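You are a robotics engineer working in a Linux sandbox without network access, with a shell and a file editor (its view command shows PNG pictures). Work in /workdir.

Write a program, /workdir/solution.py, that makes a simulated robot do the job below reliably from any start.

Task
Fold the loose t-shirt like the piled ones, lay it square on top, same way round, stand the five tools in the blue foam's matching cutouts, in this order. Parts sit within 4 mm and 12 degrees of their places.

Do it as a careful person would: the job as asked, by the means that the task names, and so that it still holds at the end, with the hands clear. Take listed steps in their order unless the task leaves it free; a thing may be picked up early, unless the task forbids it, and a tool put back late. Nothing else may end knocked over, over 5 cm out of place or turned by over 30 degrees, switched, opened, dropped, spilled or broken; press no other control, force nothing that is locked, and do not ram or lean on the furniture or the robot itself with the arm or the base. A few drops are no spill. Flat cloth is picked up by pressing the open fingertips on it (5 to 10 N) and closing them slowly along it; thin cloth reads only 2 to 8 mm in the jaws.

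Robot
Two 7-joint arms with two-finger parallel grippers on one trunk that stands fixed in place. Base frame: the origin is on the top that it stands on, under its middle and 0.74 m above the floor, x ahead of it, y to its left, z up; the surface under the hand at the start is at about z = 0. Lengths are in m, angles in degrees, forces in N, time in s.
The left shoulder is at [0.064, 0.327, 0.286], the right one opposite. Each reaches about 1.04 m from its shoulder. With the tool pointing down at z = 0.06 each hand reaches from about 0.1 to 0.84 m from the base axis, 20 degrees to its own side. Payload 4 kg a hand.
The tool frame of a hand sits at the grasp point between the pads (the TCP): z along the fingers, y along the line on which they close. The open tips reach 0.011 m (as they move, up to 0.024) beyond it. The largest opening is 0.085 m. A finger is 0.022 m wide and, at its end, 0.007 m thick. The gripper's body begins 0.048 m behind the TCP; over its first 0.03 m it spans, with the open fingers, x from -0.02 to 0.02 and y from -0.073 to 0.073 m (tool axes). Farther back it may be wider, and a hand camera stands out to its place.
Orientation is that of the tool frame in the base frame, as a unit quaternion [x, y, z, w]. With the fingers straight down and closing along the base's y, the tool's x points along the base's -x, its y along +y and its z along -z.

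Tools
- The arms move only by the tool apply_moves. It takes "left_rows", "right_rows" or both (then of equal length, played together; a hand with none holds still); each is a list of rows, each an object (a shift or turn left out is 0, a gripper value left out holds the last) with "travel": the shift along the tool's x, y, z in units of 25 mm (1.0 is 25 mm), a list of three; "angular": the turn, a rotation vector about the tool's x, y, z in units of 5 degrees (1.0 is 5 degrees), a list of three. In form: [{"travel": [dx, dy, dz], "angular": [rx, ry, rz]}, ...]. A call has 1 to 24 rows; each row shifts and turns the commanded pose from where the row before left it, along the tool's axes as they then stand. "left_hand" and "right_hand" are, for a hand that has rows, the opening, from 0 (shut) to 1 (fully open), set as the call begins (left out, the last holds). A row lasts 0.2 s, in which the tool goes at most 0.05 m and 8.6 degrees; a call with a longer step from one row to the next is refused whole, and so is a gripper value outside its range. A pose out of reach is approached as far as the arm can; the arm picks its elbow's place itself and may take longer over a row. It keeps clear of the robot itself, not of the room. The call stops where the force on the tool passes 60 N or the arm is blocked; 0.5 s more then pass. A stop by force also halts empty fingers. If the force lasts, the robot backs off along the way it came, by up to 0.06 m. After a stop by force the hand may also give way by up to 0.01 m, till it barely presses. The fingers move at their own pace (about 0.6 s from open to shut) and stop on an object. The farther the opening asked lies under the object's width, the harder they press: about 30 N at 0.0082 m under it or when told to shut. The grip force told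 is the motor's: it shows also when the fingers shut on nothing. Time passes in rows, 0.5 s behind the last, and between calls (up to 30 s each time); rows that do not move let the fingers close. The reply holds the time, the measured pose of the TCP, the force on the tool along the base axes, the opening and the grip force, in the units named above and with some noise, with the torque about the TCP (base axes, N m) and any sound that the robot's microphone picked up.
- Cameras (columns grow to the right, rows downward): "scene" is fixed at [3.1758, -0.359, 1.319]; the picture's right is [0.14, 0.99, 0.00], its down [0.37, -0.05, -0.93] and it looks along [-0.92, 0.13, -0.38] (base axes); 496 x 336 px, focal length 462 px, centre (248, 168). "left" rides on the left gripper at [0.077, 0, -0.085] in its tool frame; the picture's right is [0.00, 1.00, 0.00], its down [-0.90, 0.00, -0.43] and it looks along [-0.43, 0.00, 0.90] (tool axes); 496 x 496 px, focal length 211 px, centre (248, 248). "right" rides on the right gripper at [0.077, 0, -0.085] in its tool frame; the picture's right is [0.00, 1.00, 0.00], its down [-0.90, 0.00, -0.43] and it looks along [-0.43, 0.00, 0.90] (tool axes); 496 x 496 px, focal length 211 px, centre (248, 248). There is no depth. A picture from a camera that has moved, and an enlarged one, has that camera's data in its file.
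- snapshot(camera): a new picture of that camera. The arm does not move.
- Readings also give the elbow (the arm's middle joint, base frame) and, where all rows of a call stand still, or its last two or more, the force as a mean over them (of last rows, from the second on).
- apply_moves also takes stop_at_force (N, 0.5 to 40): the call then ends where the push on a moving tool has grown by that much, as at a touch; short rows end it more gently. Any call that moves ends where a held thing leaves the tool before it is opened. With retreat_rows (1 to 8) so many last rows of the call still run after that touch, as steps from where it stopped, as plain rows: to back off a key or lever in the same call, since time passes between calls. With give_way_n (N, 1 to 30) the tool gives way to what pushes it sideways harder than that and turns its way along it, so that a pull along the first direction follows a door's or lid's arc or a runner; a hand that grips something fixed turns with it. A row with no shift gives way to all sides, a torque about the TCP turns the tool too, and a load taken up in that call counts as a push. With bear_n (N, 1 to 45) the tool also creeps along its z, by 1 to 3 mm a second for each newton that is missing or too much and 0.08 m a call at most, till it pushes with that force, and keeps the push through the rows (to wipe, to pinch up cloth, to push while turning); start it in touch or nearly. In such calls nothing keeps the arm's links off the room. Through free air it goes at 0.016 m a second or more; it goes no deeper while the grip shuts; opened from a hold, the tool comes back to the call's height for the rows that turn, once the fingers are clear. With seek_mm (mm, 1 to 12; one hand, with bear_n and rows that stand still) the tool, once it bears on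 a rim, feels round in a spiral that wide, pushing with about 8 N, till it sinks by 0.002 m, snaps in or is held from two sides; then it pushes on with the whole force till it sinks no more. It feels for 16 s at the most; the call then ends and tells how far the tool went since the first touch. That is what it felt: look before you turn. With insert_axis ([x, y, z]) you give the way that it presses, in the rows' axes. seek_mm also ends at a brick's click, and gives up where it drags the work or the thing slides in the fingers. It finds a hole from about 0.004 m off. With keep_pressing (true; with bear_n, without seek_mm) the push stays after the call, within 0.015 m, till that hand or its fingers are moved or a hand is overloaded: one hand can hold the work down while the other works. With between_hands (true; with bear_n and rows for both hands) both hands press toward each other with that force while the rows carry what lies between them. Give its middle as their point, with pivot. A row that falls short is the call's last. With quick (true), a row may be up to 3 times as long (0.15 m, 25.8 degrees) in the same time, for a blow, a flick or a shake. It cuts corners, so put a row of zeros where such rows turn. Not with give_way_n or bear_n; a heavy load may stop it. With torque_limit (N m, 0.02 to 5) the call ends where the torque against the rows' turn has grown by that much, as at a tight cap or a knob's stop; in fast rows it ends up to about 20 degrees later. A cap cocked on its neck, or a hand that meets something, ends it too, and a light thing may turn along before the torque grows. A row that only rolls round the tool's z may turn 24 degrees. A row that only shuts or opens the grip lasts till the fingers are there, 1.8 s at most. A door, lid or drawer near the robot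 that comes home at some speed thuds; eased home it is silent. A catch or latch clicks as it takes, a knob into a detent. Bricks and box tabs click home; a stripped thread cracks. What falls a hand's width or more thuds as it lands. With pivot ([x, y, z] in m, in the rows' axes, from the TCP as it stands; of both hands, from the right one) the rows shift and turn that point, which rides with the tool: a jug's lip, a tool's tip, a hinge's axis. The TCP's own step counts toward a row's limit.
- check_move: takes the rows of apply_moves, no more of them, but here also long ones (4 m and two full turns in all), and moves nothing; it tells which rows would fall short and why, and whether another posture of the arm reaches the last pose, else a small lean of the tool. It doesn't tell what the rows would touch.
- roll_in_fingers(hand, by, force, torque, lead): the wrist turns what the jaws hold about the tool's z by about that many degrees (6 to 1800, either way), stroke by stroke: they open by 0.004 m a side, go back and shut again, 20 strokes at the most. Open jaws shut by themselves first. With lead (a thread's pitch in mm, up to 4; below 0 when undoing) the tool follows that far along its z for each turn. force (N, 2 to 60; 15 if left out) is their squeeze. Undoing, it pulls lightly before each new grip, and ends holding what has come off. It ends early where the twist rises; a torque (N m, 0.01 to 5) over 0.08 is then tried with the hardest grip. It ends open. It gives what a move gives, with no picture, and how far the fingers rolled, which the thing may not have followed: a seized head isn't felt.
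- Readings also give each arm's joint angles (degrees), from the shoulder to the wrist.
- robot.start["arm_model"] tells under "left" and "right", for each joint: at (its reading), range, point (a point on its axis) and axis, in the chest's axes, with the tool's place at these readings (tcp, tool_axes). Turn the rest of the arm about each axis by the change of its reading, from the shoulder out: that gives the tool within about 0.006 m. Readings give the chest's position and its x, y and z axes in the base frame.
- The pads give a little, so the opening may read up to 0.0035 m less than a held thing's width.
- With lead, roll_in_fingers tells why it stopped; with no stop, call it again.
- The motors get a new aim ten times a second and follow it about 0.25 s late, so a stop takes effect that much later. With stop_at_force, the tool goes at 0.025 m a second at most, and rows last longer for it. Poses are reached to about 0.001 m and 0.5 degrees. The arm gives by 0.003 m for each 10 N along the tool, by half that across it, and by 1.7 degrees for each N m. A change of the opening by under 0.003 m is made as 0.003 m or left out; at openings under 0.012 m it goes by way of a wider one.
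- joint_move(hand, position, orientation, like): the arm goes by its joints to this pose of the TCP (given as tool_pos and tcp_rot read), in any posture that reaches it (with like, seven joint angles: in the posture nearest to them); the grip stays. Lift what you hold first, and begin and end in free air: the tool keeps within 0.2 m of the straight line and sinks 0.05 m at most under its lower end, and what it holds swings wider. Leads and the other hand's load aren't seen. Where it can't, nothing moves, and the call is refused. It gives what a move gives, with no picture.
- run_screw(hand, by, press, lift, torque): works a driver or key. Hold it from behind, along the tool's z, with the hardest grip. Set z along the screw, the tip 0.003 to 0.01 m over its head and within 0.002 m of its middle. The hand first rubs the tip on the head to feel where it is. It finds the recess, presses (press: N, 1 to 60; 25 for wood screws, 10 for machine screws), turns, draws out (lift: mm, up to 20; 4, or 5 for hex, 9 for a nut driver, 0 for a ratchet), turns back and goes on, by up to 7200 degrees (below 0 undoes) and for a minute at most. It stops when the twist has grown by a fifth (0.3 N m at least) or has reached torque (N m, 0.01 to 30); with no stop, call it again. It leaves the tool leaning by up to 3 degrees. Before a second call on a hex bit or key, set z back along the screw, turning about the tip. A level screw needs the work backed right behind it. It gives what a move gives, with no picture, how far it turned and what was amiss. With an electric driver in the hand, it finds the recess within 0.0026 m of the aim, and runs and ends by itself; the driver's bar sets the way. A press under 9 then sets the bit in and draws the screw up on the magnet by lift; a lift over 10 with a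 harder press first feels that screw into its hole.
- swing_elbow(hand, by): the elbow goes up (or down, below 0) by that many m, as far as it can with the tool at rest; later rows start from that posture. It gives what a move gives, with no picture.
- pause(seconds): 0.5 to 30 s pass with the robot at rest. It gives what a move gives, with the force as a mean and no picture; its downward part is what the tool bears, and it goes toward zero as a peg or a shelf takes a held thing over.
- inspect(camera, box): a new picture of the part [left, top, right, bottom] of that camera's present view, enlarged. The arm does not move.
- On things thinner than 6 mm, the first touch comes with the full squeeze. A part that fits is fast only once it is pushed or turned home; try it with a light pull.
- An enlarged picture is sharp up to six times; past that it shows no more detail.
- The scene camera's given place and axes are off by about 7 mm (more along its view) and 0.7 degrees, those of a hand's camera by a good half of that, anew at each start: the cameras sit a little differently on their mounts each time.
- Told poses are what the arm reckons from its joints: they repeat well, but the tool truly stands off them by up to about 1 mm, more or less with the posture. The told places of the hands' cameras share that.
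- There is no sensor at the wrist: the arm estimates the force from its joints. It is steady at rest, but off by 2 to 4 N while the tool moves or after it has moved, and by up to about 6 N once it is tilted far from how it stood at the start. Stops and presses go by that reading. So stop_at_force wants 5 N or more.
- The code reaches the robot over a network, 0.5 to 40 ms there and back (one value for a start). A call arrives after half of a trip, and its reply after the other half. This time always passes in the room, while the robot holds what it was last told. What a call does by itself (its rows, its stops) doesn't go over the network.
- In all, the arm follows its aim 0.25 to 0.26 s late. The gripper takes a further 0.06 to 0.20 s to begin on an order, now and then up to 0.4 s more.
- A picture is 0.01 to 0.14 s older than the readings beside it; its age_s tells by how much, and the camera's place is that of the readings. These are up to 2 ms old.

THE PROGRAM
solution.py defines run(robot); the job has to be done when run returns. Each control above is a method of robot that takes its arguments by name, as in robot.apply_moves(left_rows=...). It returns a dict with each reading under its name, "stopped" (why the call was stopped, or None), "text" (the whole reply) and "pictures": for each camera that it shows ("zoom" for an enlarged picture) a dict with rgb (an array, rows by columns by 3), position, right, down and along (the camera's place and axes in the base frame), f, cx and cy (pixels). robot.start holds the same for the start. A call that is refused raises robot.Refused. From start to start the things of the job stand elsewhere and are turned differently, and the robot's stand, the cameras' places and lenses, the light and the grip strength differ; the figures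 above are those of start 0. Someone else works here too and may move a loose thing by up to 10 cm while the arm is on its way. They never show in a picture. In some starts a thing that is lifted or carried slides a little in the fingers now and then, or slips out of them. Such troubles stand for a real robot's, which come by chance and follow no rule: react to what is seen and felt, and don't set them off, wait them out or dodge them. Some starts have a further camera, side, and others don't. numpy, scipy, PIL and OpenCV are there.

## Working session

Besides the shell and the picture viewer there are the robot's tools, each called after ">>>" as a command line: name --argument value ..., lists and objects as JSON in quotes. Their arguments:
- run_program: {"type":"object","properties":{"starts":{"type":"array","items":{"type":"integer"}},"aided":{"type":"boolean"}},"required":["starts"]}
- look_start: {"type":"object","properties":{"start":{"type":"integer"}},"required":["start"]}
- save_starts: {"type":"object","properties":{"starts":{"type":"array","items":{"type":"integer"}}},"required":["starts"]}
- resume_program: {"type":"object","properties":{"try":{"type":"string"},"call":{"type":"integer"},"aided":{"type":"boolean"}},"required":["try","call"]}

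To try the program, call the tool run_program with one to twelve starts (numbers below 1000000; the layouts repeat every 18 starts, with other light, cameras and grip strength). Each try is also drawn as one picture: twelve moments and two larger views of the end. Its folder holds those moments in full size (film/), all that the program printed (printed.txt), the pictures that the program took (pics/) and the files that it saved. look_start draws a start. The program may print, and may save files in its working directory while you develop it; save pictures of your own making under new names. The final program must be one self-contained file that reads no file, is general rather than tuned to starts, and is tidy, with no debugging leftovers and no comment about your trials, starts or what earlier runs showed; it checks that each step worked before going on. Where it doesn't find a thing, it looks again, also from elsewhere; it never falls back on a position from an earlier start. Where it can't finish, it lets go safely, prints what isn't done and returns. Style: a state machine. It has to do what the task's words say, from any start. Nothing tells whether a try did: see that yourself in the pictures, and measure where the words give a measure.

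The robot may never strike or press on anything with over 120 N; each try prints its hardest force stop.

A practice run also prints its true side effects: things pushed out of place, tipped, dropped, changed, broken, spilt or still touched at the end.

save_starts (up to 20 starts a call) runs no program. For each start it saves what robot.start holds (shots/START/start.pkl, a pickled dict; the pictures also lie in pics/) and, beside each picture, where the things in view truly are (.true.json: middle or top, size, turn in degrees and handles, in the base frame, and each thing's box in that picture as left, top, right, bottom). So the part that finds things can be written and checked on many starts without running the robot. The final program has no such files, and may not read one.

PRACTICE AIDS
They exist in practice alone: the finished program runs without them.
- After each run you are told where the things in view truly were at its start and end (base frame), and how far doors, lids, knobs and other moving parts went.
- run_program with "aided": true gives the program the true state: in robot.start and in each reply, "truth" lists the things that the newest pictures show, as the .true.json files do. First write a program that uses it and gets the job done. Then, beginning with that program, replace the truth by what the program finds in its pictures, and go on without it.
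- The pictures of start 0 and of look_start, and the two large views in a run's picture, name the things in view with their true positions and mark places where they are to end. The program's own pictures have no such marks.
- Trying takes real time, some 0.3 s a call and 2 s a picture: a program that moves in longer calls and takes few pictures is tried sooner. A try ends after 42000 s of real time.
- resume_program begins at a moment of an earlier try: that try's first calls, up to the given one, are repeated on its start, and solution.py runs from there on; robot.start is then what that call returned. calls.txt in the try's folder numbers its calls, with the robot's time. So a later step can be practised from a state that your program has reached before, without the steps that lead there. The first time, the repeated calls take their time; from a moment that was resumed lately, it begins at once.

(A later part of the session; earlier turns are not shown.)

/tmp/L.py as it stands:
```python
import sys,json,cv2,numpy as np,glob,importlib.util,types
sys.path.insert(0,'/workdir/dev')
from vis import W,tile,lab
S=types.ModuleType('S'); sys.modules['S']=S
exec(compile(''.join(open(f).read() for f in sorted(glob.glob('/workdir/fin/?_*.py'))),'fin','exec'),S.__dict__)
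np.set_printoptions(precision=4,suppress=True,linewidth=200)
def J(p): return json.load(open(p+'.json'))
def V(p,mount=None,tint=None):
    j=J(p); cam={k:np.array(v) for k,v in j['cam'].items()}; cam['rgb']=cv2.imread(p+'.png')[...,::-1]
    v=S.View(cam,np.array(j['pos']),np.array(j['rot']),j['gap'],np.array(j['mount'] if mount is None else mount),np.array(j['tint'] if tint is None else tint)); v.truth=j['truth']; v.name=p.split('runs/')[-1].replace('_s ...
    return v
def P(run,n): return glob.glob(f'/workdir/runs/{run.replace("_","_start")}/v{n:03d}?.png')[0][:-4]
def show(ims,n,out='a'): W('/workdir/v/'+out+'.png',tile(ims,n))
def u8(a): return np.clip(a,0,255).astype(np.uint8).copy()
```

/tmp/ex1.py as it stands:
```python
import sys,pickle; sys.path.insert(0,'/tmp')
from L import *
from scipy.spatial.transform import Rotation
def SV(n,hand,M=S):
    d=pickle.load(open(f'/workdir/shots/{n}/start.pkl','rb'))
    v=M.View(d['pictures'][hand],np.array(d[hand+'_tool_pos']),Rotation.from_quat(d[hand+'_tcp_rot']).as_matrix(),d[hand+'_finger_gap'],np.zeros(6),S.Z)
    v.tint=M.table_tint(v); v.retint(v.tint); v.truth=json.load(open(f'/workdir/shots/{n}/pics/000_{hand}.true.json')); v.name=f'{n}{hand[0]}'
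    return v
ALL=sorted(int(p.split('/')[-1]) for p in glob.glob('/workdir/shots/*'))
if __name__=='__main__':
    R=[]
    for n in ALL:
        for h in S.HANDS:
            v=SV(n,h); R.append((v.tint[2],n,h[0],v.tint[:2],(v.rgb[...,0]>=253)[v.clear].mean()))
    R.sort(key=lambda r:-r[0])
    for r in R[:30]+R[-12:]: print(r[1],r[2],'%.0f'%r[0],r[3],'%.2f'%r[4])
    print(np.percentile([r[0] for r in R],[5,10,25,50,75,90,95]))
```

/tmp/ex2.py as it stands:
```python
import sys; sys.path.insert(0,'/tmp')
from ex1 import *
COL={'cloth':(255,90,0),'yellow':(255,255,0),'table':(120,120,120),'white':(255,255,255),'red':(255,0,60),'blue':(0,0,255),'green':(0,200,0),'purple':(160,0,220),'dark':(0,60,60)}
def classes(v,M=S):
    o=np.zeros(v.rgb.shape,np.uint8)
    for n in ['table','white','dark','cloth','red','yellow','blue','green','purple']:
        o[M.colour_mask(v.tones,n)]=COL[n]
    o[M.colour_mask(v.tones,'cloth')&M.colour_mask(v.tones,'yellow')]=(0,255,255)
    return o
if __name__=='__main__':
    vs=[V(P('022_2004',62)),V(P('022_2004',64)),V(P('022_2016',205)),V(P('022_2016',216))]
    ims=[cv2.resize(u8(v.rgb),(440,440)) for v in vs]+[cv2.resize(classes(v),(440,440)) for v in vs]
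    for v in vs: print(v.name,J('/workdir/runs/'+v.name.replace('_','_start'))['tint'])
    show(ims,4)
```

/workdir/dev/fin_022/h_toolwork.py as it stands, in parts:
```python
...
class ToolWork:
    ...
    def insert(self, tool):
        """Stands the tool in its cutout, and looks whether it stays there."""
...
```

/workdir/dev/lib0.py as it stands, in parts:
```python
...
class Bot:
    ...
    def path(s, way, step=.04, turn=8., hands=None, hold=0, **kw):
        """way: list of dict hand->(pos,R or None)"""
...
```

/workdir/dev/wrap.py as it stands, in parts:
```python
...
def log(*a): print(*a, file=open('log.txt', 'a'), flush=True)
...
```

>>> run_program --starts '[2004,2016,3019,97,313,349,3015,3042,3054,3056,2008,3006]' --aided true

```text
start 2004: the program ran to its end; ended at 1045 s after 900 calls; force stops 0; side effects: none; picture: runs/026_start2004/film.png
truly, at the start (base frame, m): crew t-shirt middle [0.312, 0.27, 0.014], its own corners (two of the hem, then the upper outer ends) [[0.533, 0.091, 0.002], [0.529, 0.463, 0.002], [0.197, 0.535, 0.009], [0.213, 0.056, 0.002]], the middle of its top edge [0.171, 0.276, 0.002], 43% lying open; earplug jar middle [0.503, 0.014, 0.029], turned 85.0 degrees; pocket tape middle [0.472, -0.237, 0.017], turned -17.0 degrees; pocket level middle [0.507, -0.106, 0.017], turned -113.0 degrees; lockout padlock middle [0.527, 0.767, 0.038], turned 115.0 degrees; penlight middle [0.504, 0.633, 0.036], turned 178.0 degrees; folded crew t-shirt middle [0.254, 0.752, 0.029], turned 85.0 degrees; folded crew t-shirt middle [0.25, 0.766, 0.009], turned 82.0 degrees; tool foam middle [0.31, -0.105, 0.011], turned 90.0 degrees
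truly, at the end (base frame, m): crew t-shirt middle [0.312, 0.27, 0.014], its own corners (two of the hem, then the upper outer ends) [[0.533, 0.091, 0.002], [0.529, 0.463, 0.002], [0.197, 0.535, 0.009], [0.213, 0.056, 0.002]], the middle of its top edge [0.171, 0.276, 0.002], 43% lying open; earplug jar middle [0.277, -0.16, 0.037], turned 83.0 degrees; pocket tape middle [0.279, -0.059, 0.025], turned 89.0 degrees; pocket level middle [0.356, -0.07, 0.025], turned -90.0 degrees; lockout padlock middle [0.527, 0.767, 0.038], turned 115.0 degrees; penlight middle [0.319, -0.117, 0.044], turned 39.0 degrees; folded crew t-shirt middle [0.254, 0.752, 0.029], turned 85.0 degrees; folded crew t-shirt middle [0.25, 0.766, 0.009], turned 82.0 degrees; tool foam middle [0.31, -0.105, 0.011], turned 90.0 degrees
park_tools: stopped in row 7 (right hand): the held thing left the tool; the commanded pose is now the measured one
park_tools: the padlock is not in view
park_tools: the padlock is not in view
park_tools: the padlock is not in view
park_tools: the padlock is not in view
park_tools: the padlock is not in view
park_tools: the padlock is not in view
park_tools: the padlock is not in view
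park_tools: the padlock is not in view
park_tools: the padlock is not in view
park_tools: the padlock is not in view
park_tools: the padlock is not in view
stand_tools: the level is not in the fingers
stand_tools: stopped in row 6 (right hand): the held thing left the tool; the commanded pose is now the measured one
stand_tools: the padlock is not in view
stand_tools: stopped in row 7 (right hand): the held thing left the tool; the commanded pose is now the measured one
stand_tools: the padlock is not in view
stand_tools: the padlock is not in view
stand_tools: the padlock is not in view
stand_tools: the padlock is not in view
stand_tools: the padlock is not in view
CRASH ^^^^^^^^^^^^^^^^^
  File "solution.py", line 1806, in _logged_call
    if D['n'] > 900: raise RuntimeError('call limit')
                     ^^^^^^^^^^^^^^^^^^^^^^^^^^^^^^^^
RuntimeError: call limit

start 2016: the program ran to its end; ended at 864 s after 519 calls; force stops 0; side effects: none; picture: runs/026_start2016/film.png
truly, at the start (base frame, m): crew t-shirt middle [0.321, 0.264, 0.014], its own corners (two of the hem, then the upper outer ends) [[0.545, 0.089, 0.002], [0.534, 0.462, 0.002], [0.201, 0.527, 0.009], [0.228, 0.046, 0.002]], the middle of its top edge [0.18, 0.267, 0.002], 43% lying open; earplug jar middle [0.512, -0.211, 0.029], turned -73.0 degrees; pocket tape middle [0.372, -0.279, 0.017], turned -153.0 degrees; pocket level middle [0.533, 0.0, 0.017], turned -116.0 degrees; lockout padlock middle [0.523, 0.572, 0.038], turned -47.0 degrees; penlight middle [0.568, 0.453, 0.036], turned -56.0 degrees; tool foam middle [0.31, -0.105, 0.011], turned 90.0 degrees
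truly, at the end (base frame, m): earplug jar middle [0.274, -0.16, 0.037], turned -49.0 degrees; pocket tape middle [0.277, -0.059, 0.025], turned -90.0 degrees; pocket level middle [0.353, -0.07, 0.025], turned -90.0 degrees; lockout padlock middle [0.354, -0.165, 0.046], turned -91.0 degrees; penlight middle [0.317, -0.116, 0.044], turned -80.0 degrees; tool foam middle [0.309, -0.104, 0.011], turned 90.0 degrees
check_fold: the shirt does not lie square on the pile
Not done: laying the shirt square

start 3019: the program ran to its end; ended at 815 s after 497 calls; force stops 0; side effects: none; picture: runs/026_start3019/film.png
truly, at the start (base frame, m): crew t-shirt middle [0.321, 0.264, 0.014], its own corners (two of the hem, then the upper outer ends) [[0.545, 0.089, 0.002], [0.534, 0.462, 0.002], [0.201, 0.527, 0.009], [0.228, 0.047, 0.002]], the middle of its top edge [0.18, 0.267, 0.002], 43% lying open; earplug jar middle [0.526, -0.016, 0.029], turned -36.0 degrees; pocket tape middle [0.434, -0.145, 0.017], turned -72.0 degrees; pocket level middle [0.463, -0.017, 0.017], turned 82.0 degrees; lockout padlock middle [0.478, 0.505, 0.038], turned 67.0 degrees; penlight middle [0.552, 0.534, 0.036], turned 32.0 degrees; tool foam middle [0.31, -0.105, 0.011], turned 90.0 degrees
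truly, at the end (base frame, m): crew t-shirt middle [0.217, 0.729, 0.052], its own corners (two of the hem, then the upper outer ends) [[0.099, 0.655, 0.05], [0.098, 0.757, 0.05], [0.181, 0.676, 0.044], [0.217, 0.672, 0.061]], the middle of its top edge [0.039, 0.697, 0.041], 29% lying open; earplug jar middle [0.279, -0.161, 0.037], turned -33.0 degrees; pocket tape middle [0.279, -0.06, 0.025], turned -89.0 degrees; pocket level middle [0.357, -0.07, 0.025], turned 91.0 degrees; lockout padlock middle [0.358, -0.166, 0.046], turned -89.0 degrees; penlight middle [0.32, -0.117, 0.044], turned 1.0 degrees; folded crew t-shirt middle [0.196, 0.728, 0.029], turned 102.0 degrees; folded crew t-shirt middle [0.187, 0.724, 0.009], turned 100.0 degrees; tool foam middle [0.312, -0.106, 0.011], turned 90.0 degrees
Done.

start 97: the program ran to its end; ended at 1017 s after 643 calls; force stops 0; side effects: none; picture: runs/026_start97/film.png
truly, at the start (base frame, m): crew t-shirt middle [0.296, 0.258, 0.014], its own corners (two of the hem, then the upper outer ends) [[0.525, 0.089, 0.002], [0.504, 0.461, 0.002], [0.169, 0.517, 0.009], [0.207, 0.039, 0.002]], the middle of its top edge [0.155, 0.257, 0.002], 42% lying open; earplug jar middle [0.428, -0.116, 0.029], turned 90.0 degrees; pocket tape middle [0.445, -0.213, 0.017], turned 85.0 degrees; pocket level middle [0.538, -0.21, 0.017], turned 75.0 degrees; lockout padlock middle [0.491, 0.653, 0.038], turned -177.0 degrees; penlight middle [0.526, 0.58, 0.036], turned -131.0 degrees; tool foam middle [0.31, -0.105, 0.011], turned 90.0 degrees
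truly, at the end (base frame, m): earplug jar middle [0.274, -0.161, 0.037], turned 92.0 degrees; pocket tape middle [0.277, -0.061, 0.025], turned 90.0 degrees; pocket level middle [0.354, -0.07, 0.025], turned 90.0 degrees; lockout padlock middle [0.353, -0.165, 0.046], turned 90.0 degrees; penlight middle [0.316, -0.118, 0.044], turned -159.0 degrees; folded crew t-shirt middle [0.185, 0.749, 0.029], turned 78.0 degrees; tool foam middle [0.309, -0.106, 0.011], turned 90.0 degrees
stand_tools: stopped in row 6 (right hand): the held thing left the tool; the commanded pose is now the measured one
stand_tools: the jar is not in the fingers
stand_tools: the padlock does not go into its cutout
stand_tools: stopped in row 4 (right hand): the held thing left the tool; the commanded pose is now the measured one
stand_tools: stopped in row 13 (left hand): the held thing left the tool; the commanded pose is now the measured one
Done.

start 313: the program ran to its end; ended at 912 s after 560 calls; force stops 0; side effects: none; picture: runs/026_start313/film.png
truly, at the start (base frame, m): crew t-shirt middle [0.296, 0.258, 0.014], its own corners (two of the hem, then the upper outer ends) [[0.525, 0.089, 0.002], [0.504, 0.461, 0.002], [0.169, 0.517, 0.009], [0.207, 0.039, 0.002]], the middle of its top edge [0.155, 0.257, 0.002], 42% lying open; earplug jar middle [0.428, -0.116, 0.029], turned 90.0 degrees; pocket tape middle [0.445, -0.213, 0.017], turned 85.0 degrees; pocket level middle [0.538, -0.21, 0.017], turned 75.0 degrees; lockout padlock middle [0.491, 0.653, 0.038], turned -177.0 degrees; penlight middle [0.526, 0.58, 0.036], turned -131.0 degrees; tool foam middle [0.31, -0.105, 0.011], turned 90.0 degrees
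truly, at the end (base frame, m): crew t-shirt middle [0.216, 0.741, 0.052], its own corners (two of the hem, then the upper outer ends) [[0.1, 0.692, 0.045], [0.164, 0.727, 0.044], [0.149, 0.701, 0.04], [0.169, 0.78, 0.047]], the middle of its top edge [0.024, 0.775, 0.043], 30% lying open; earplug jar middle [0.278, -0.16, 0.037], turned 98.0 degrees; pocket tape middle [0.279, -0.059, 0.025], turned 90.0 degrees; pocket level middle [0.355, -0.068, 0.025], turned 91.0 degrees; lockout padlock middle [0.355, -0.164, 0.046], turned 90.0 degrees; penlight middle [0.319, -0.116, 0.044], turned -160.0 degrees; folded crew t-shirt middle [0.181, 0.746, 0.029], turned 79.0 degrees; folded crew t-shirt middle [0.176, 0.754, 0.009], turned 76.0 degrees; tool foam middle [0.31, -0.105, 0.011], turned 90.0 degrees
check_fold: the shirt does not lie square on the pile
stand_tools: the penlight does not go into its cutout
stand_tools: the padlock does not go into its cutout
Not done: laying the shirt square

start 349: the program ran to its end; ended at 902 s after 572 calls; force stops 0; side effects: none; picture: runs/026_start349/film.png
truly, at the start (base frame, m): crew t-shirt middle [0.296, 0.257, 0.014], its own corners (two of the hem, then the upper outer ends) [[0.525, 0.089, 0.002], [0.504, 0.461, 0.002], [0.17, 0.517, 0.009], [0.207, 0.039, 0.002]], the middle of its top edge [0.155, 0.257, 0.002], 42% lying open; earplug jar middle [0.428, -0.117, 0.029], turned 90.0 degrees; pocket tape middle [0.445, -0.213, 0.017], turned 85.0 degrees; pocket level middle [0.538, -0.21, 0.017], turned 75.0 degrees; lockout padlock middle [0.491, 0.652, 0.038], turned -177.0 degrees; penlight middle [0.526, 0.58, 0.036], turned -131.0 degrees; tool foam middle [0.31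, -0.105, 0.011], turned 90.0 degrees
truly, at the end (base frame, m): crew t-shirt middle [0.2, 0.746, 0.05], its own corners (two of the hem, then the upper outer ends) [[0.056, 0.723, 0.042], [0.109, 0.787, 0.049], [0.134, 0.715, 0.04], [0.15, 0.807, 0.055]], the middle of its top edge [0.013, 0.784, 0.041], 30% lying open; earplug jar middle [0.276, -0.157, 0.037], turned 98.0 degrees; pocket tape middle [0.277, -0.057, 0.025], turned 91.0 degrees; pocket level middle [0.354, -0.066, 0.025], turned 90.0 degrees; lockout padlock middle [0.354, -0.163, 0.046], turned 90.0 degrees; penlight middle [0.318, -0.115, 0.044], turned 99.0 degrees; folded crew t-shirt middle [0.184, 0.752, 0.029], turned 78.0 degrees; tool foam middle [0.31, -0.103, 0.011], turned 90.0 degrees
park_tools: the tape is not in the fingers
stand_tools: the level does not go into its cutout
Done.

start 3015: the program ran to its end; ended at 808 s after 509 calls; force stops 0; side effects: none; picture: runs/026_start3015/film.png
truly, at the start (base frame, m): crew t-shirt middle [0.355, 0.238, 0.014], its own corners (two of the hem, then the upper outer ends) [[0.583, 0.068, 0.002], [0.564, 0.44, 0.002], [0.23, 0.498, 0.009], [0.264, 0.02, 0.002]], the middle of its top edge [0.214, 0.239, 0.002], 43% lying open; earplug jar middle [0.466, -0.135, 0.029], turned -81.0 degrees; pocket tape middle [0.436, 0.02, 0.017], turned 53.0 degrees; pocket level middle [0.556, -0.048, 0.017], turned 32.0 degrees; lockout padlock middle [0.437, 0.489, 0.038], turned -10.0 degrees; penlight middle [0.566, 0.612, 0.036], turned -45.0 degrees; folded crew t-shirt middle [0.28, 0.755, 0.029], turned 97.0 degrees; folded crew t-shirt middle [0.275, 0.755, 0.009], turned 94.0 degrees; tool foam middle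 [0.31, -0.105, 0.011], turned 90.0 degrees
truly, at the end (base frame, m): crew t-shirt middle [0.306, 0.762, 0.054], its own corners (two of the hem, then the upper outer ends) [[0.222, 0.751, 0.048], [0.226, 0.777, 0.052], [0.266, 0.763, 0.04], [0.295, 0.724, 0.055]], the middle of its top edge [0.123, 0.731, 0.042], 29% lying open; earplug jar middle [0.273, -0.16, 0.037], turned -66.0 degrees; pocket tape middle [0.272, -0.057, 0.025], turned 91.0 degrees; pocket level middle [0.35, -0.069, 0.025], turned 91.0 degrees; lockout padlock middle [0.352, -0.162, 0.046], turned -89.0 degrees; penlight middle [0.314, -0.117, 0.044], turned -125.0 degrees; folded crew t-shirt middle [0.273, 0.749, 0.029], turned 98.0 degrees; folded crew t-shirt middle [0.263, 0.742, 0.009], turned 96.0 degrees; tool foam middle [0.306, -0.103, 0.011], turned 90.0 degrees
Done.

start 3042: the program ran to its end; ended at 799 s after 483 calls; force stops 0; side effects: none; picture: runs/026_start3042/film.png
truly, at the start (base frame, m): crew t-shirt middle [0.321, 0.264, 0.014], its own corners (two of the hem, then the upper outer ends) [[0.545, 0.089, 0.002], [0.534, 0.462, 0.002], [0.201, 0.527, 0.009], [0.228, 0.047, 0.002]], the middle of its top edge [0.18, 0.267, 0.002], 43% lying open; earplug jar middle [0.512, -0.211, 0.029], turned -73.0 degrees; pocket tape middle [0.372, -0.279, 0.017], turned -153.0 degrees; pocket level middle [0.533, 0.001, 0.017], turned -116.0 degrees; lockout padlock middle [0.523, 0.573, 0.038], turned -47.0 degrees; penlight middle [0.568, 0.453, 0.036], turned -55.0 degrees; tool foam middle [0.31, -0.105, 0.011], turned 90.0 degrees; folded crew t-shirt middle [0.273, 0.726, 0.029], turned 94.0 degrees; folded crew t-shirt middle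 [0.268, 0.729, 0.009], turned 92.0 degrees
truly, at the end (base frame, m): earplug jar middle [0.276, -0.161, 0.037], turned -50.0 degrees; pocket tape middle [0.278, -0.062, 0.025], turned -90.0 degrees; pocket level middle [0.355, -0.071, 0.025], turned -90.0 degrees; lockout padlock middle [0.356, -0.166, 0.046], turned -90.0 degrees; penlight middle [0.319, -0.12, 0.044], turned -80.0 degrees; folded crew t-shirt middle [0.278, 0.729, 0.029], turned 90.0 degrees; tool foam middle [0.31, -0.106, 0.011], turned 90.0 degrees
Done.

start 3054: the program ran to its end; ended at 805 s after 490 calls; force stops 0; side effects: none; picture: runs/026_start3054/film.png
truly, at the start (base frame, m): crew t-shirt middle [0.321, 0.264, 0.014], its own corners (two of the hem, then the upper outer ends) [[0.545, 0.089, 0.002], [0.534, 0.462, 0.002], [0.201, 0.527, 0.009], [0.228, 0.047, 0.002]], the middle of its top edge [0.18, 0.267, 0.002], 43% lying open; earplug jar middle [0.526, -0.103, 0.029], turned -5.0 degrees; pocket tape middle [0.465, -0.256, 0.017], turned -128.0 degrees; pocket level middle [0.519, -0.001, 0.017], turned 126.0 degrees; lockout padlock middle [0.538, 0.781, 0.038], turned -79.0 degrees; penlight middle [0.541, 0.596, 0.036], turned -167.0 degrees; tool foam middle [0.31, -0.105, 0.011], turned 90.0 degrees; folded crew t-shirt middle [0.237, 0.742, 0.029], turned 95.0 degrees; folded crew t-shirt middle [0.232, 0.745, 0.009], turned 92.0 degrees
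truly, at the end (base frame, m): crew t-shirt middle [0.255, 0.74, 0.05], its own corners (two of the hem, then the upper outer ends) [[0.121, 0.669, 0.043], [0.171, 0.734, 0.041], [0.205, 0.731, 0.05], [0.177, 0.777, 0.059]], the middle of its top edge [0.067, 0.725, 0.042], 30% lying open; earplug jar middle [0.276, -0.161, 0.037], turned 8.0 degrees; pocket tape middle [0.277, -0.062, 0.025], turned -90.0 degrees; pocket level middle [0.354, -0.073, 0.025], turned -90.0 degrees; lockout padlock middle [0.354, -0.167, 0.046], turned 89.0 degrees; penlight middle [0.318, -0.119, 0.044], turned 154.0 degrees; folded crew t-shirt middle [0.233, 0.735, 0.029], turned 96.0 degrees; folded crew t-shirt middle [0.223, 0.732, 0.009], turned 94.0 degrees; tool foam middle [0.31, -0.106, 0.011], turned 90.0 degrees
Done.

start 3056: the program ran to its end; ended at 840 s after 520 calls; force stops 0; side effects: none; picture: runs/026_start3056/film.png
truly, at the start (base frame, m): crew t-shirt middle [0.346, 0.255, 0.014], its own corners (two of the hem, then the upper outer ends) [[0.578, 0.09, 0.002], [0.552, 0.461, 0.002], [0.216, 0.513, 0.009], [0.261, 0.035, 0.002]], the middle of its top edge [0.206, 0.253, 0.002], 43% lying open; earplug jar middle [0.443, -0.062, 0.029], turned -67.0 degrees; pocket tape middle [0.507, -0.204, 0.017], turned 142.0 degrees; pocket level middle [0.33, -0.29, 0.017], turned 54.0 degrees; lockout padlock middle [0.547, 0.753, 0.038], turned -163.0 degrees; penlight middle [0.575, 0.635, 0.036], turned 110.0 degrees; tool foam middle [0.31, -0.105, 0.011], turned 90.0 degrees; folded crew t-shirt middle [0.276, 0.765, 0.029], turned 101.0 degrees; folded crew t-shirt middle [0.271, 0.765, 0.009], turned 98.0 degrees
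truly, at the end (base frame, m): crew t-shirt middle [0.289, 0.762, 0.051], its own corners (two of the hem, then the upper outer ends) [[0.159, 0.634, 0.05], [0.228, 0.717, 0.046], [0.224, 0.695, 0.044], [0.224, 0.792, 0.055]], the middle of its top edge [0.106, 0.733, 0.041], 29% lying open; earplug jar middle [0.276, -0.161, 0.037], turned -66.0 degrees; pocket tape middle [0.278, -0.061, 0.025], turned -91.0 degrees; pocket level middle [0.355, -0.073, 0.025], turned 89.0 degrees; lockout padlock middle [0.355, -0.168, 0.046], turned 90.0 degrees; penlight middle [0.318, -0.119, 0.044], turned 69.0 degrees; folded crew t-shirt middle [0.273, 0.759, 0.029], turned 102.0 degrees; tool foam middle [0.31, -0.106, 0.011], turned 90.0 degrees
stand_tools: the padlock does not go into its cutout
Done.

start 2008: the program ran to its end; ended at 807 s after 501 calls; force stops 0; side effects: none; picture: runs/026_start2008/film.png
truly, at the start (base frame, m): crew t-shirt middle [0.321, 0.264, 0.014], its own corners (two of the hem, then the upper outer ends) [[0.545, 0.089, 0.002], [0.534, 0.462, 0.002], [0.201, 0.527, 0.009], [0.228, 0.046, 0.002]], the middle of its top edge [0.18, 0.267, 0.002], 43% lying open; earplug jar middle [0.517, -0.093, 0.029], turned 143.0 degrees; pocket tape middle [0.397, -0.273, 0.017], turned 151.0 degrees; pocket level middle [0.489, 0.001, 0.017], turned -153.0 degrees; lockout padlock middle [0.515, 0.566, 0.038], turned -92.0 degrees; penlight middle [0.533, 0.641, 0.036], turned -175.0 degrees; tool foam middle [0.31, -0.105, 0.011], turned 90.0 degrees
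truly, at the end (base frame, m): crew t-shirt middle [0.262, 0.71, 0.05], its own corners (two of the hem, then the upper outer ends) [[0.128, 0.661, 0.043], [0.166, 0.723, 0.043], [0.21, 0.687, 0.052], [0.195, 0.76, 0.055]], the middle of its top edge [0.074, 0.711, 0.042], 30% lying open; earplug jar middle [0.276, -0.159, 0.037], turned 148.0 degrees; pocket tape middle [0.278, -0.058, 0.025], turned -90.0 degrees; pocket level middle [0.355, -0.068, 0.025], turned -90.0 degrees; lockout padlock middle [0.354, -0.164, 0.046], turned 90.0 degrees; penlight middle [0.318, -0.116, 0.044], turned 141.0 degrees; folded crew t-shirt middle [0.248, 0.705, 0.029], turned 91.0 degrees; folded crew t-shirt middle [0.237, 0.709, 0.009], turned 90.0 degrees; tool foam middle [0.311, -0.104, 0.011], turned 90.0 degrees
Done.

start 3006: the program ran to its end; ended at 816 s after 488 calls; force stops 0; side effects: none; picture: runs/026_start3006/film.png
truly, at the start (base frame, m): crew t-shirt middle [0.321, 0.264, 0.014], its own corners (two of the hem, then the upper outer ends) [[0.545, 0.089, 0.002], [0.534, 0.462, 0.002], [0.201, 0.527, 0.009], [0.228, 0.047, 0.002]], the middle of its top edge [0.18, 0.267, 0.002], 43% lying open; earplug jar middle [0.512, -0.211, 0.029], turned -73.0 degrees; pocket tape middle [0.372, -0.279, 0.017], turned -153.0 degrees; pocket level middle [0.533, 0.001, 0.017], turned -116.0 degrees; lockout padlock middle [0.523, 0.573, 0.038], turned -47.0 degrees; penlight middle [0.568, 0.453, 0.036], turned -55.0 degrees; tool foam middle [0.31, -0.105, 0.011], turned 90.0 degrees
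truly, at the end (base frame, m): crew t-shirt middle [0.296, 0.733, 0.051], its own corners (two of the hem, then the upper outer ends) [[0.152, 0.652, 0.056], [0.199, 0.718, 0.044], [0.242, 0.673, 0.04], [0.234, 0.782, 0.049]], the middle of its top edge [0.117, 0.735, 0.041], 28% lying open; earplug jar middle [0.276, -0.16, 0.037], turned -49.0 degrees; pocket tape middle [0.28, -0.059, 0.025], turned -91.0 degrees; pocket level middle [0.357, -0.072, 0.025], turned -91.0 degrees; lockout padlock middle [0.356, -0.167, 0.046], turned -90.0 degrees; penlight middle [0.319, -0.116, 0.044], turned -81.0 degrees; folded crew t-shirt middle [0.281, 0.73, 0.029], turned 90.0 degrees; folded crew t-shirt middle [0.269, 0.735, 0.009], turned 88.0 degrees; tool foam middle [0.311, -0.105, 0.011], turned 89.0 degrees
Done.
```

```bash
cd /workdir; ls runs | tail -14; for d in runs/026_start*; do echo $d; grep -E "CYC|   half" $d/log.txt | sed 's/np.float64//g; s/array//g' | awk '/CYC mid/||/half/{print} /CYC hang/||/CYC down/{printf "%s ", $0; if ($2=="down") print ""}' | sed 's/None //g; s/   CYC//g' | cut -c1-170 | head -9; done
```

```text
022_start2016
022_start3
026_start2004
026_start2008
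026_start2016
026_start3006
026_start3015
026_start3019
026_start3042
026_start3054
026_start3056
026_start313
026_start349
026_start97
runs/026_start2004
runs/026_start2008
 hang 200 [[0.313, -0.207, 0.108], [0.302, 0.155, 0.1]]  down 202 [[0.301, -0.219, 0.012], [0.295, 0.181, 0.004]] 
 mid 205 [0.328 0.329 0.351] [[0.4, -0.209, 0.002], [0.358, 0.206, 0.002]]
 hang 207 [[0.309, -0.192, 0.11], [0.313, 0.157, 0.102]]  down 209 [[0.286, -0.219, 0.011], [0.271, 0.188, 0.002]] 
 mid 212 [0.33  0.325 0.33 ] [[0.378, -0.225, 0.006], [0.355, 0.196, 0.002]]
 hang 214 [[0.238, -0.206, 0.104], [0.225, 0.157, 0.097]]  down 216 [[0.299, -0.222, 0.008], [0.297, 0.184, 0.004]] 
 mid 219 [0.325 0.318 0.323] [[0.353, -0.227, 0.006], [0.35, 0.194, 0.002]]
 hang 221 [[0.237, -0.217, 0.106], [0.235, 0.164, 0.097]]  down 223 [[0.291, -0.235, 0.009], [0.292, 0.187, 0.004]] 
 mid 226 [0.318 0.313 0.322] [[0.343, -0.237, 0.005], [0.342, 0.191, 0.002]]
   half (([ 0.2302, -0.0214,  0.    ]), (1.135334323318588)) hem 0.09
runs/026_start2016
 hang 235 [[0.328, -0.217, 0.099], [0.314, 0.179, 0.102]]  down 237 [[0.29, -0.233, 0.002], [0.276, 0.195, 0.002]] 
 mid 240 [0.33  0.326 0.331] [[0.345, -0.254, 0.002], [0.342, 0.205, 0.002]]
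 hang 242 [[0.322, -0.203, 0.095], [0.301, 0.16, 0.099]]  down 244 [[0.277, -0.239, 0.002], [0.254, 0.209, 0.001]] 
 mid 247 [0.328 0.321 0.324] [[0.335, -0.249, 0.002], [0.344, 0.211, 0.002]]
 hang 249 [[0.226, -0.228, 0.089], [0.205, 0.189, 0.097]]  down 251 [[0.308, -0.24, 0.002], [0.28, 0.219, 0.002]] 
 mid 254 [0.319 0.31  0.311] [[0.322, -0.247, 0.002], [0.334, 0.222, 0.002]]
 hang 256 [[0.242, -0.217, 0.087], [0.207, 0.2, 0.097]]  down 258 [[0.304, -0.241, 0.002], [0.273, 0.223, 0.002]] 
 mid 261 [0.317 0.309 0.309] [[0.316, -0.246, 0.002], [0.331, 0.226, 0.002]]
   half (([ 0.2268, -0.0153,  0.    ]), (-1.9952072310398203)) hem 0.09
runs/026_start3006
 hang 205 [[0.316, -0.201, 0.093], [0.302, 0.212, 0.11]]  down 207 [[0.298, -0.213, 0.001], [0.289, 0.214, 0.013]] 
 mid 210 [0.355 0.337 0.326] [[0.331, -0.231, 0.004], [0.43, 0.2, 0.001]]
 hang 212 [[0.312, -0.194, 0.09], [0.308, 0.171, 0.11]]  down 214 [[0.279, -0.218, 0.001], [0.278, 0.204, 0.011]] 
 mid 217 [0.34  0.329 0.323] [[0.33, -0.24, 0.003], [0.399, 0.197, 0.002]]
 hang 219 [[0.238, -0.206, 0.083], [0.215, 0.205, 0.1]]  down 221 [[0.335, -0.21, 0.001], [0.299, 0.19, 0.005]] 
 mid 224 [0.315 0.298 0.303] [[0.34, -0.201, 0.006], [0.356, 0.171, 0.002]]
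 hang 226 [[0.242, -0.193, 0.079], [0.211, 0.138, 0.1]]  down 228 [[0.325, -0.207, 0.002], [0.276, 0.179, 0.004]] 
 mid 231 [0.294 0.286 0.295] [[0.33, -0.204, 0.002], [0.335, 0.179, 0.002]]
   half (([ 0.2074, -0.0148,  0.    ]), (0.22136529783785686)) hem 0.09
runs/026_start3015
 hang 196 [[0.294, -0.253, 0.117], [0.241, 0.174, 0.102]]  down 198 [[0.269, -0.253, 0.02], [0.242, 0.177, 0.007]] 
 mid 201 [0.353 0.345 0.346] [[0.407, -0.237, 0.006], [0.364, 0.181, 0.014]]
 hang 203 [[0.271, -0.259, 0.113], [0.234, 0.173, 0.105]]  down 205 [[0.249, -0.261, 0.015], [0.222, 0.174, 0.007]] 
 mid 208 [0.344 0.333 0.333] [[0.386, -0.25, 0.002], [0.356, 0.177, 0.011]]
 hang 210 [[0.177, -0.248, 0.115], [0.185, 0.173, 0.107]]  down 212 [[0.258, -0.256, 0.011], [0.243, 0.17, 0.006]] 
 mid 215 [0.339 0.325 0.326] [[0.365, -0.245, 0.002], [0.356, 0.178, 0.008]]
 hang 217 [[0.188, -0.264, 0.112], [0.175, 0.174, 0.108]]  down 219 [[0.254, -0.255, 0.009], [0.245, 0.174, 0.006]] 
 mid 222 [0.341 0.325 0.326] [[0.364, -0.242, 0.002], [0.358, 0.175, 0.006]]
   half (([ 0.2466, -0.0181,  0.    ]), (-1.6088654325678646)) hem 0.09
runs/026_start3019
 hang 194 [[0.296, -0.247, 0.106], [0.265, 0.182, 0.107]]  down 196 [[0.301, -0.247, 0.012], [0.253, 0.181, 0.01]] 
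 mid 199 [0.355 0.336 0.341] [[0.392, -0.251, 0.002], [0.373, 0.174, 0.008]]
 hang 201 [[0.205, -0.244, 0.106], [0.178, 0.176, 0.11]]  down 203 [[0.271, -0.251, 0.006], [0.248, 0.173, 0.006]] 
 mid 206 [0.353 0.338 0.339] [[0.353, -0.25, 0.002], [0.378, 0.181, 0.009]]
 hang 208 [[0.21, -0.244, 0.104], [0.183, 0.181, 0.108]]  down 210 [[0.27, -0.248, 0.003], [0.25, 0.182, 0.006]] 
 mid 213 [0.348 0.328 0.33 ] [[0.343, -0.245, 0.002], [0.374, 0.183, 0.009]]
 hang 215 [[0.218, -0.24, 0.101], [0.196, 0.183, 0.106]]  down 217 [[0.273, -0.247, 0.002], [0.259, 0.187, 0.005]] 
 mid 220 [0.343 0.328 0.328] [[0.338, -0.245, 0.002], [0.361, 0.189, 0.01]]
   half (([ 0.2504, -0.0152,  0.    ]), (-1.5456482738457977)) hem 0.09
runs/026_start3042
 hang 201 [[0.228, -0.289, 0.096], [0.228, 0.165, 0.051]]  down 203 [[0.235, -0.282, 0.002], [0.265, 0.171, 0.003]] 
 mid 206 [0.273 0.28  0.292] [[0.317, -0.299, 0.006], [0.272, 0.17, 0.002]]
 hang 208 [[0.272, -0.281, 0.09], [0.239, 0.176, 0.055]]  down 210 [[0.227, -0.283, 0.002], [0.246, 0.184, 0.006]] 
 mid 213 [0.271 0.266 0.278] [[0.301, -0.296, 0.006], [0.308, 0.169, 0.002]]
 hang 215 [[0.157, -0.28, 0.089], [0.179, 0.174, 0.057]]  down 217 [[0.275, -0.281, 0.004], [0.254, 0.182, 0.002]] 
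 mid 220 [0.254 0.255 0.265] [[0.289, -0.291, 0.005], [0.259, 0.179, 0.002]]
 hang 222 [[0.164, -0.29, 0.088], [0.18, 0.174, 0.056]]  down 224 [[0.264, -0.273, 0.002], [0.259, 0.184, 0.002]] 
 mid 227 [0.266 0.264 0.272] [[0.286, -0.286, 0.007], [0.27, 0.175, 0.002]]
   half (([ 0.1871, -0.0258,  0.    ]), (0.6204333724753843)) hem 0.09
runs/026_start3054
 hang 200 [[0.287, -0.23, 0.103], [0.292, 0.128, 0.108]]  down 202 [[0.286, -0.232, 0.007], [0.286, 0.109, 0.013]] 
 mid 205 [0.341 0.324 0.328] [[0.351, -0.229, 0.002], [0.382, 0.11, 0.002]]
 hang 207 [[0.296, -0.23, 0.103], [0.27, 0.102, 0.111]]  down 209 [[0.253, -0.248, 0.006], [0.262, 0.114, 0.01]] 
 mid 212 [0.333 0.325 0.331] [[0.348, -0.249, 0.002], [0.363, 0.123, 0.002]]
 hang 214 [[0.219, -0.243, 0.102], [0.209, 0.11, 0.108]]  down 216 [[0.277, -0.246, 0.003], [0.285, 0.133, 0.008]] 
 mid 219 [0.328 0.322 0.325] [[0.34, -0.243, 0.002], [0.349, 0.136, 0.002]]
 hang 221 [[0.232, -0.238, 0.099], [0.213, 0.112, 0.106]]  down 223 [[0.289, -0.243, 0.003], [0.28, 0.137, 0.007]] 
 mid 226 [0.326 0.318 0.32 ] [[0.332, -0.243, 0.002], [0.344, 0.14, 0.001]]
   half (([ 0.2339, -0.0177,  0.    ]), (-0.79218036994803)) hem 0.09
runs/026_start3056
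 hang 201 [[0.302, -0.207, 0.094], [0.307, 0.209, 0.115]]  down 203 [[0.289, -0.217, 0.002], [0.312, 0.172, 0.018]] 
 mid 206 [0.351 0.338 0.334] [[0.344, -0.235, 0.002], [0.46, 0.151, 0.002]]
 hang 208 [[0.296, -0.167, 0.065], [0.317, 0.137, 0.119]]  down 210 [[0.276, -0.187, 0.002], [0.288, 0.175, 0.016]] 
 mid 213 [0.316 0.295 0.282] [[0.285, -0.19, 0.002], [0.415, 0.166, 0.001]]
 hang 215 [[0.203, -0.18, 0.06], [0.198, 0.218, 0.114]]  down 217 [[0.303, -0.187, 0.004], [0.273, 0.201, 0.013]] 
 mid 220 [0.315 0.297 0.293] [[0.3, -0.194, 0.002], [0.402, 0.175, 0.001]]
 hang 222 [[0.213, -0.179, 0.059], [0.221, 0.16, 0.101]]  down 224 [[0.306, -0.202, 0.004], [0.286, 0.162, 0.005]] 
 mid 227 [0.298 0.285 0.291] [[0.305, -0.213, 0.002], [0.33, 0.159, 0.002]]
   half (([ 0.2033, -0.0156,  0.    ]), (-0.9950429728227232)) hem 0.09
runs/026_start313
 hang 194 [[0.335, -0.229, 0.117], [0.342, 0.173, 0.112]]  down 196 [[0.293, -0.238, 0.018], [0.305, 0.186, 0.013]] 
 mid 199 [0.361 0.347 0.365] [[0.42, -0.237, 0.011], [0.423, 0.187, 0.001]]
 hang 201 [[0.325, -0.235, 0.118], [0.318, 0.152, 0.112]]  down 203 [[0.29, -0.235, 0.017], [0.28, 0.195, 0.01]] 
 mid 206 [0.334 0.332 0.36 ] [[0.426, -0.222, 0.009], [0.381, 0.195, 0.002]]
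 hang 208 [[0.259, -0.215, 0.11], [0.228, 0.187, 0.105]]  down 210 [[0.316, -0.229, 0.016], [0.288, 0.196, 0.008]] 
 mid 213 [0.327 0.323 0.345] [[0.414, -0.232, 0.003], [0.368, 0.203, 0.006]]
 hang 215 [[0.277, -0.21, 0.108], [0.244, 0.183, 0.105]]  down 217 [[0.318, -0.227, 0.013], [0.286, 0.202, 0.007]] 
 mid 220 [0.323 0.315 0.334] [[0.407, -0.224, 0.004], [0.351, 0.203, 0.002]]
   half (([ 0.2444, -0.0245,  0.    ]), (2.0600626640510575)) hem 0.09
runs/026_start349
 hang 216 [[0.289, -0.244, 0.099], [0.287, 0.182, 0.097]]  down 218 [[0.281, -0.245, 0.004], [0.279, 0.2, 0.005]] 
 mid 221 [0.319 0.319 0.326] [[0.344, -0.263, 0.002], [0.338, 0.209, 0.002]]
 hang 223 [[0.305, -0.232, 0.095], [0.289, 0.176, 0.094]]  down 225 [[0.267, -0.248, 0.002], [0.25, 0.207, 0.002]] 
 mid 228 [0.318 0.318 0.326] [[0.342, -0.262, 0.002], [0.331, 0.207, 0.004]]
 hang 230 [[0.225, -0.239, 0.092], [0.179, 0.201, 0.095]]  down 232 [[0.311, -0.242, 0.002], [0.28, 0.211, 0.002]] 
 mid 235 [0.308 0.306 0.311] [[0.324, -0.255, 0.002], [0.325, 0.215, 0.004]]
 hang 237 [[0.229, -0.237, 0.09], [0.192, 0.2, 0.092]]  down 239 [[0.305, -0.246, 0.002], [0.278, 0.214, 0.002]] 
 mid 242 [0.309 0.306 0.309] [[0.322, -0.254, 0.004], [0.324, 0.216, 0.005]]
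   half (([ 0.2218, -0.0162,  0.    ]), (-0.7402634261336817)) hem 0.09
runs/026_start97
 hang 201 [[0.297, -0.218, 0.101], [0.32, 0.15, 0.115]]  down 203 [[0.275, -0.225, 0.006], [0.315, 0.183, 0.02]] 
 mid 206 [0.369 0.343 0.333] [[0.34, -0.229, 0.002], [0.465, 0.18, 0.004]]
 hang 208 [[0.294, -0.223, 0.096], [0.325, 0.113, 0.126]]  down 210 [[0.263, -0.226, 0.002], [0.304, 0.163, 0.02]] 
 mid 213 [0.36  0.342 0.333] [[0.341, -0.237, 0.002], [0.458, 0.173, 0.011]]
 hang 215 [[0.224, -0.22, 0.095], [0.242, 0.121, 0.12]]  down 217 [[0.29, -0.236, 0.002], [0.294, 0.138, 0.019]] 
 mid 220 [0.347 0.333 0.327] [[0.336, -0.241, 0.002], [0.429, 0.168, 0.005]]
 hang 222 [[0.24, -0.228, 0.093], [0.25, 0.101, 0.117]]  down 224 [[0.279, -0.237, 0.002], [0.296, 0.14, 0.016]] 
 mid 227 [0.332 0.322 0.323] [[0.334, -0.251, 0.002], [0.396, 0.155, 0.003]]
   half (([ 0.2418, -0.0193,  0.    ]), (-0.8601797441355687)) hem 0.09
```

```bash
cd /workdir; cat /tmp/pk3.py; python3 /tmp/pk3.py 026
```

```text
import sys,re; sys.path.insert(0,'/tmp')
from L import *
def packet(run,cell=.001):
    L=open(f'/workdir/runs/{run.replace("_","_start")}/log.txt').read().split('\n')
    i=[k for k,l in enumerate(L) if l.startswith('   topview')]
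    if not i: return None
    v=V(P(run,int(L[i[0]].split()[-1][1:])))
    s=eval([x for x in L[:i[0]] if x.startswith('   slabs')][-1][9:])[0]
    c=np.array(s['centre'])*(1,1,0); yaw=S.wrap(s['yaw']-90+87,180)-87
    plan=S.Plan([v],(c[0]-.2,c[0]+.2,c[1]-.23,c[1]+.23),.055,cell); im=u8(plan.rgb)
    R=S.turn(S.Z*yaw)
    for e,col in ((0,(0,255,0)),(.015,(0,255,255))):
        pts=np.array([c+R@S.vec(a*(.186+e),b*(.143+e)) for a,b in ((1,1),(1,-1),(-1,-1),(-1,1))])
        cv2.polylines(im,[((pts-plan.origin)[:,1::-1]/cell).astype(np.int32)],True,col,1)
    var=[l for l in L if l.startswith('VAR')]
    return lab(im,run+' '+(var[0][-3:-1] if var else ''))
if __name__=='__main__':
    runs=[d.split('/')[-1].replace('_start','_') for d in sorted(glob.glob(f'/workdir/runs/{sys.argv[1]}_start*'))]
    show([p for p in map(packet,runs) if p is not None],4)
```

View /workdir/v/a.png

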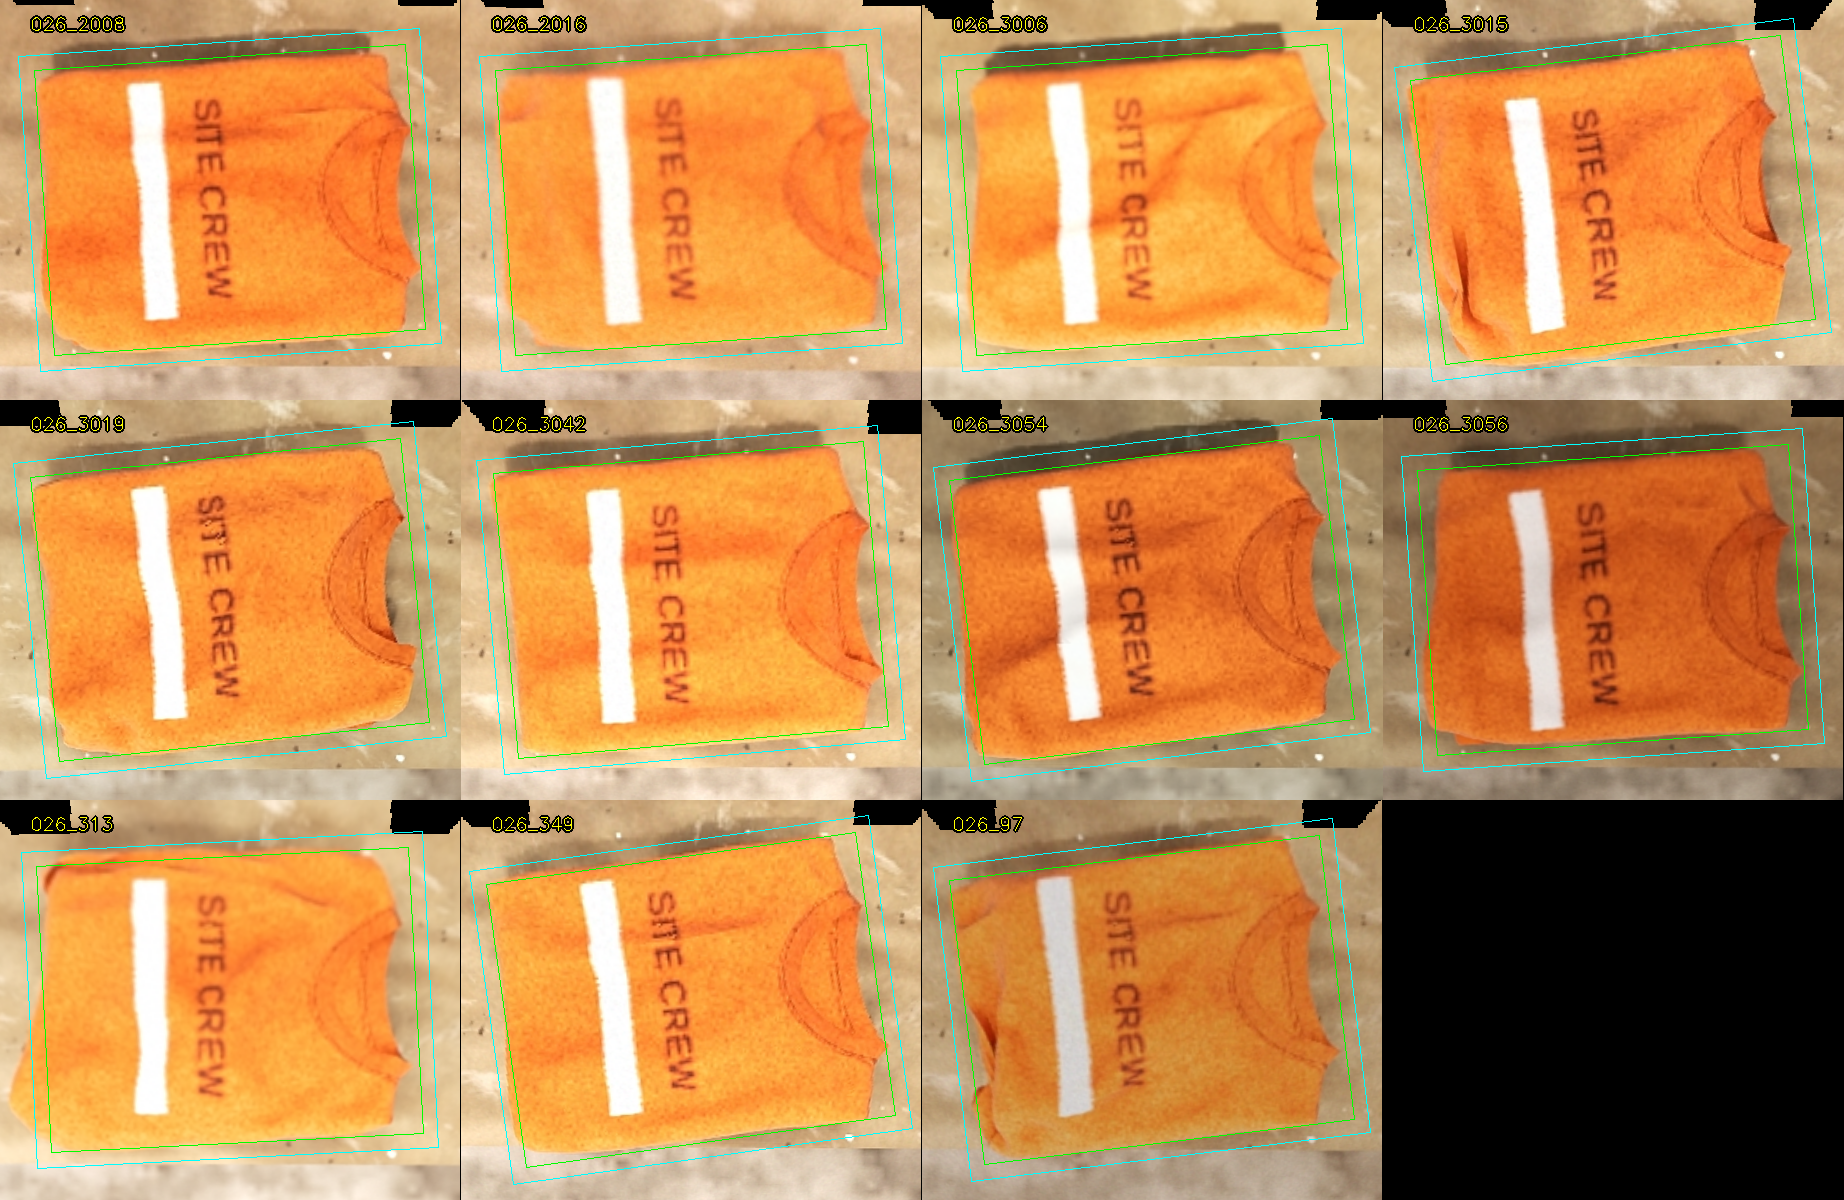

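```bash
cd /workdir; grep -n "spot padlock" runs/026_start2004/log.txt | sed 's/np.float64//g; s/array//g' | head -8 | cut -c1-200; grep -n "spot penlight" runs/026_start2004/log.txt | sed 's/np.float64//g; s/array//g' | head -8 | cut -c1-200;  cat > /tmp/ex9.py <<'E'
import sys,re; sys.path.insert(0,'/tmp')
from ex2 import *
ns=[int(m[1]) for m in re.finditer(r'spot padlock v(\d+)',open('/workdir/runs/026_start2004/log.txt').read())][:4]
vs=[V(P('026_2004',n)) for n in ns]
n=int(re.search(r'topview v(\d+)',open('/workdir/runs/026_start2016/log.txt').read())[1]); vs.append(V(P('026_2016',n)))
show([cv2.resize(u8(v.rgb),(360,360)) for v in vs]+[cv2.resize(classes(v),(360,360)) for v in vs],5)
txt=open('/workdir/runs/026_start2016/log.txt').read(); print([l[:200] for l in txt.split('\n') if l.startswith('   pile')])
E
python3 /tmp/ex9.py
```

```text
37:   spot penlight v059 (([0.5044, 0.6328, 0.036 ]), 'q', (1.0), 'stands') ('err', ([ 0.4, -0.2,  0. ]), (2.0), 'tilt', 0)
369:   spot penlight v582 (([0.5049, 0.6324, 0.036 ]), 'q', (1.0), 'stands') ('err', ([ 0.9, -0.6, -0. ]), (2.0), 'tilt', 0)
375:   spot penlight v591 (([0.5048, 0.6326, 0.036 ]), 'q', (1.0), 'stands') ('err', ([ 0.8, -0.4, -0. ]), (2.0), 'tilt', 0)
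391:   spot penlight v607 (([ 0.3194, -0.1185,  0.044 ]), 'q', (1.0), 'stands') ('err', ([ 0.4, -1.5,  0. ]), (-39.0), 'tilt', 0)
['   pile v090 [0.2724 0.7263 0.    ] 4.2 0.372 0.286 [([0.273, 0.726, 0.029], 94.0), ([0.269, 0.729, 0.009], 92.0)]', '   pile v278 [0.2727 0.7265 0.    ] 4.2 0.372 0.286 [([0.273, 0.726, 0.029], 94.0), ([0.269, 0.729, 0.009], 92.0)]', '   pile v280 [0.273  0.7266 0.    ] 4.2 0.372 0.286 [([0.273, 0.726, 0.029], 94.0), ([0.269, 0.729, 0.009], 92.0)]', '   pile v286 [0.255  0.6248 0.    ] -16.2 0.372 0.286 [([0.256, 0.624, 0.029], 74.0), ([0.255, 0.624, 0.009], 71.0)]', '   pile v294 [0.4402 0.4741 0.    ] -79.6 0.372 0.286 [([0.44, 0.473, 0.029], 10.0), ([0.44, 0.483, 0.009], 10.0)]', '   pile v301 [0.4182 0.4742 0.    ] -85.9 0.372 0.286 [([0.418, 0.472, 0.029], 4.0), ([0.419, 0.483, 0.009], 4.0)]', '   pile v342 [0.4158 0.468  0.    ] -85.2 0.39 0.295 [([0.418, 0.472, 0.029], 4.0), ([0.419, 0.483, 0.009], 4.0)]', '   pile v349 [0.2692 0.6464 0.    ] -14.8 0.386 0.294 [([0.27, 0.645, 0.029], 74.0)]', '   pile v355 [0.2677 0.7255 0.    ] 5.9 0.388 0.294 [([0.271, 0.722, 0.029], 95.0)]']
```

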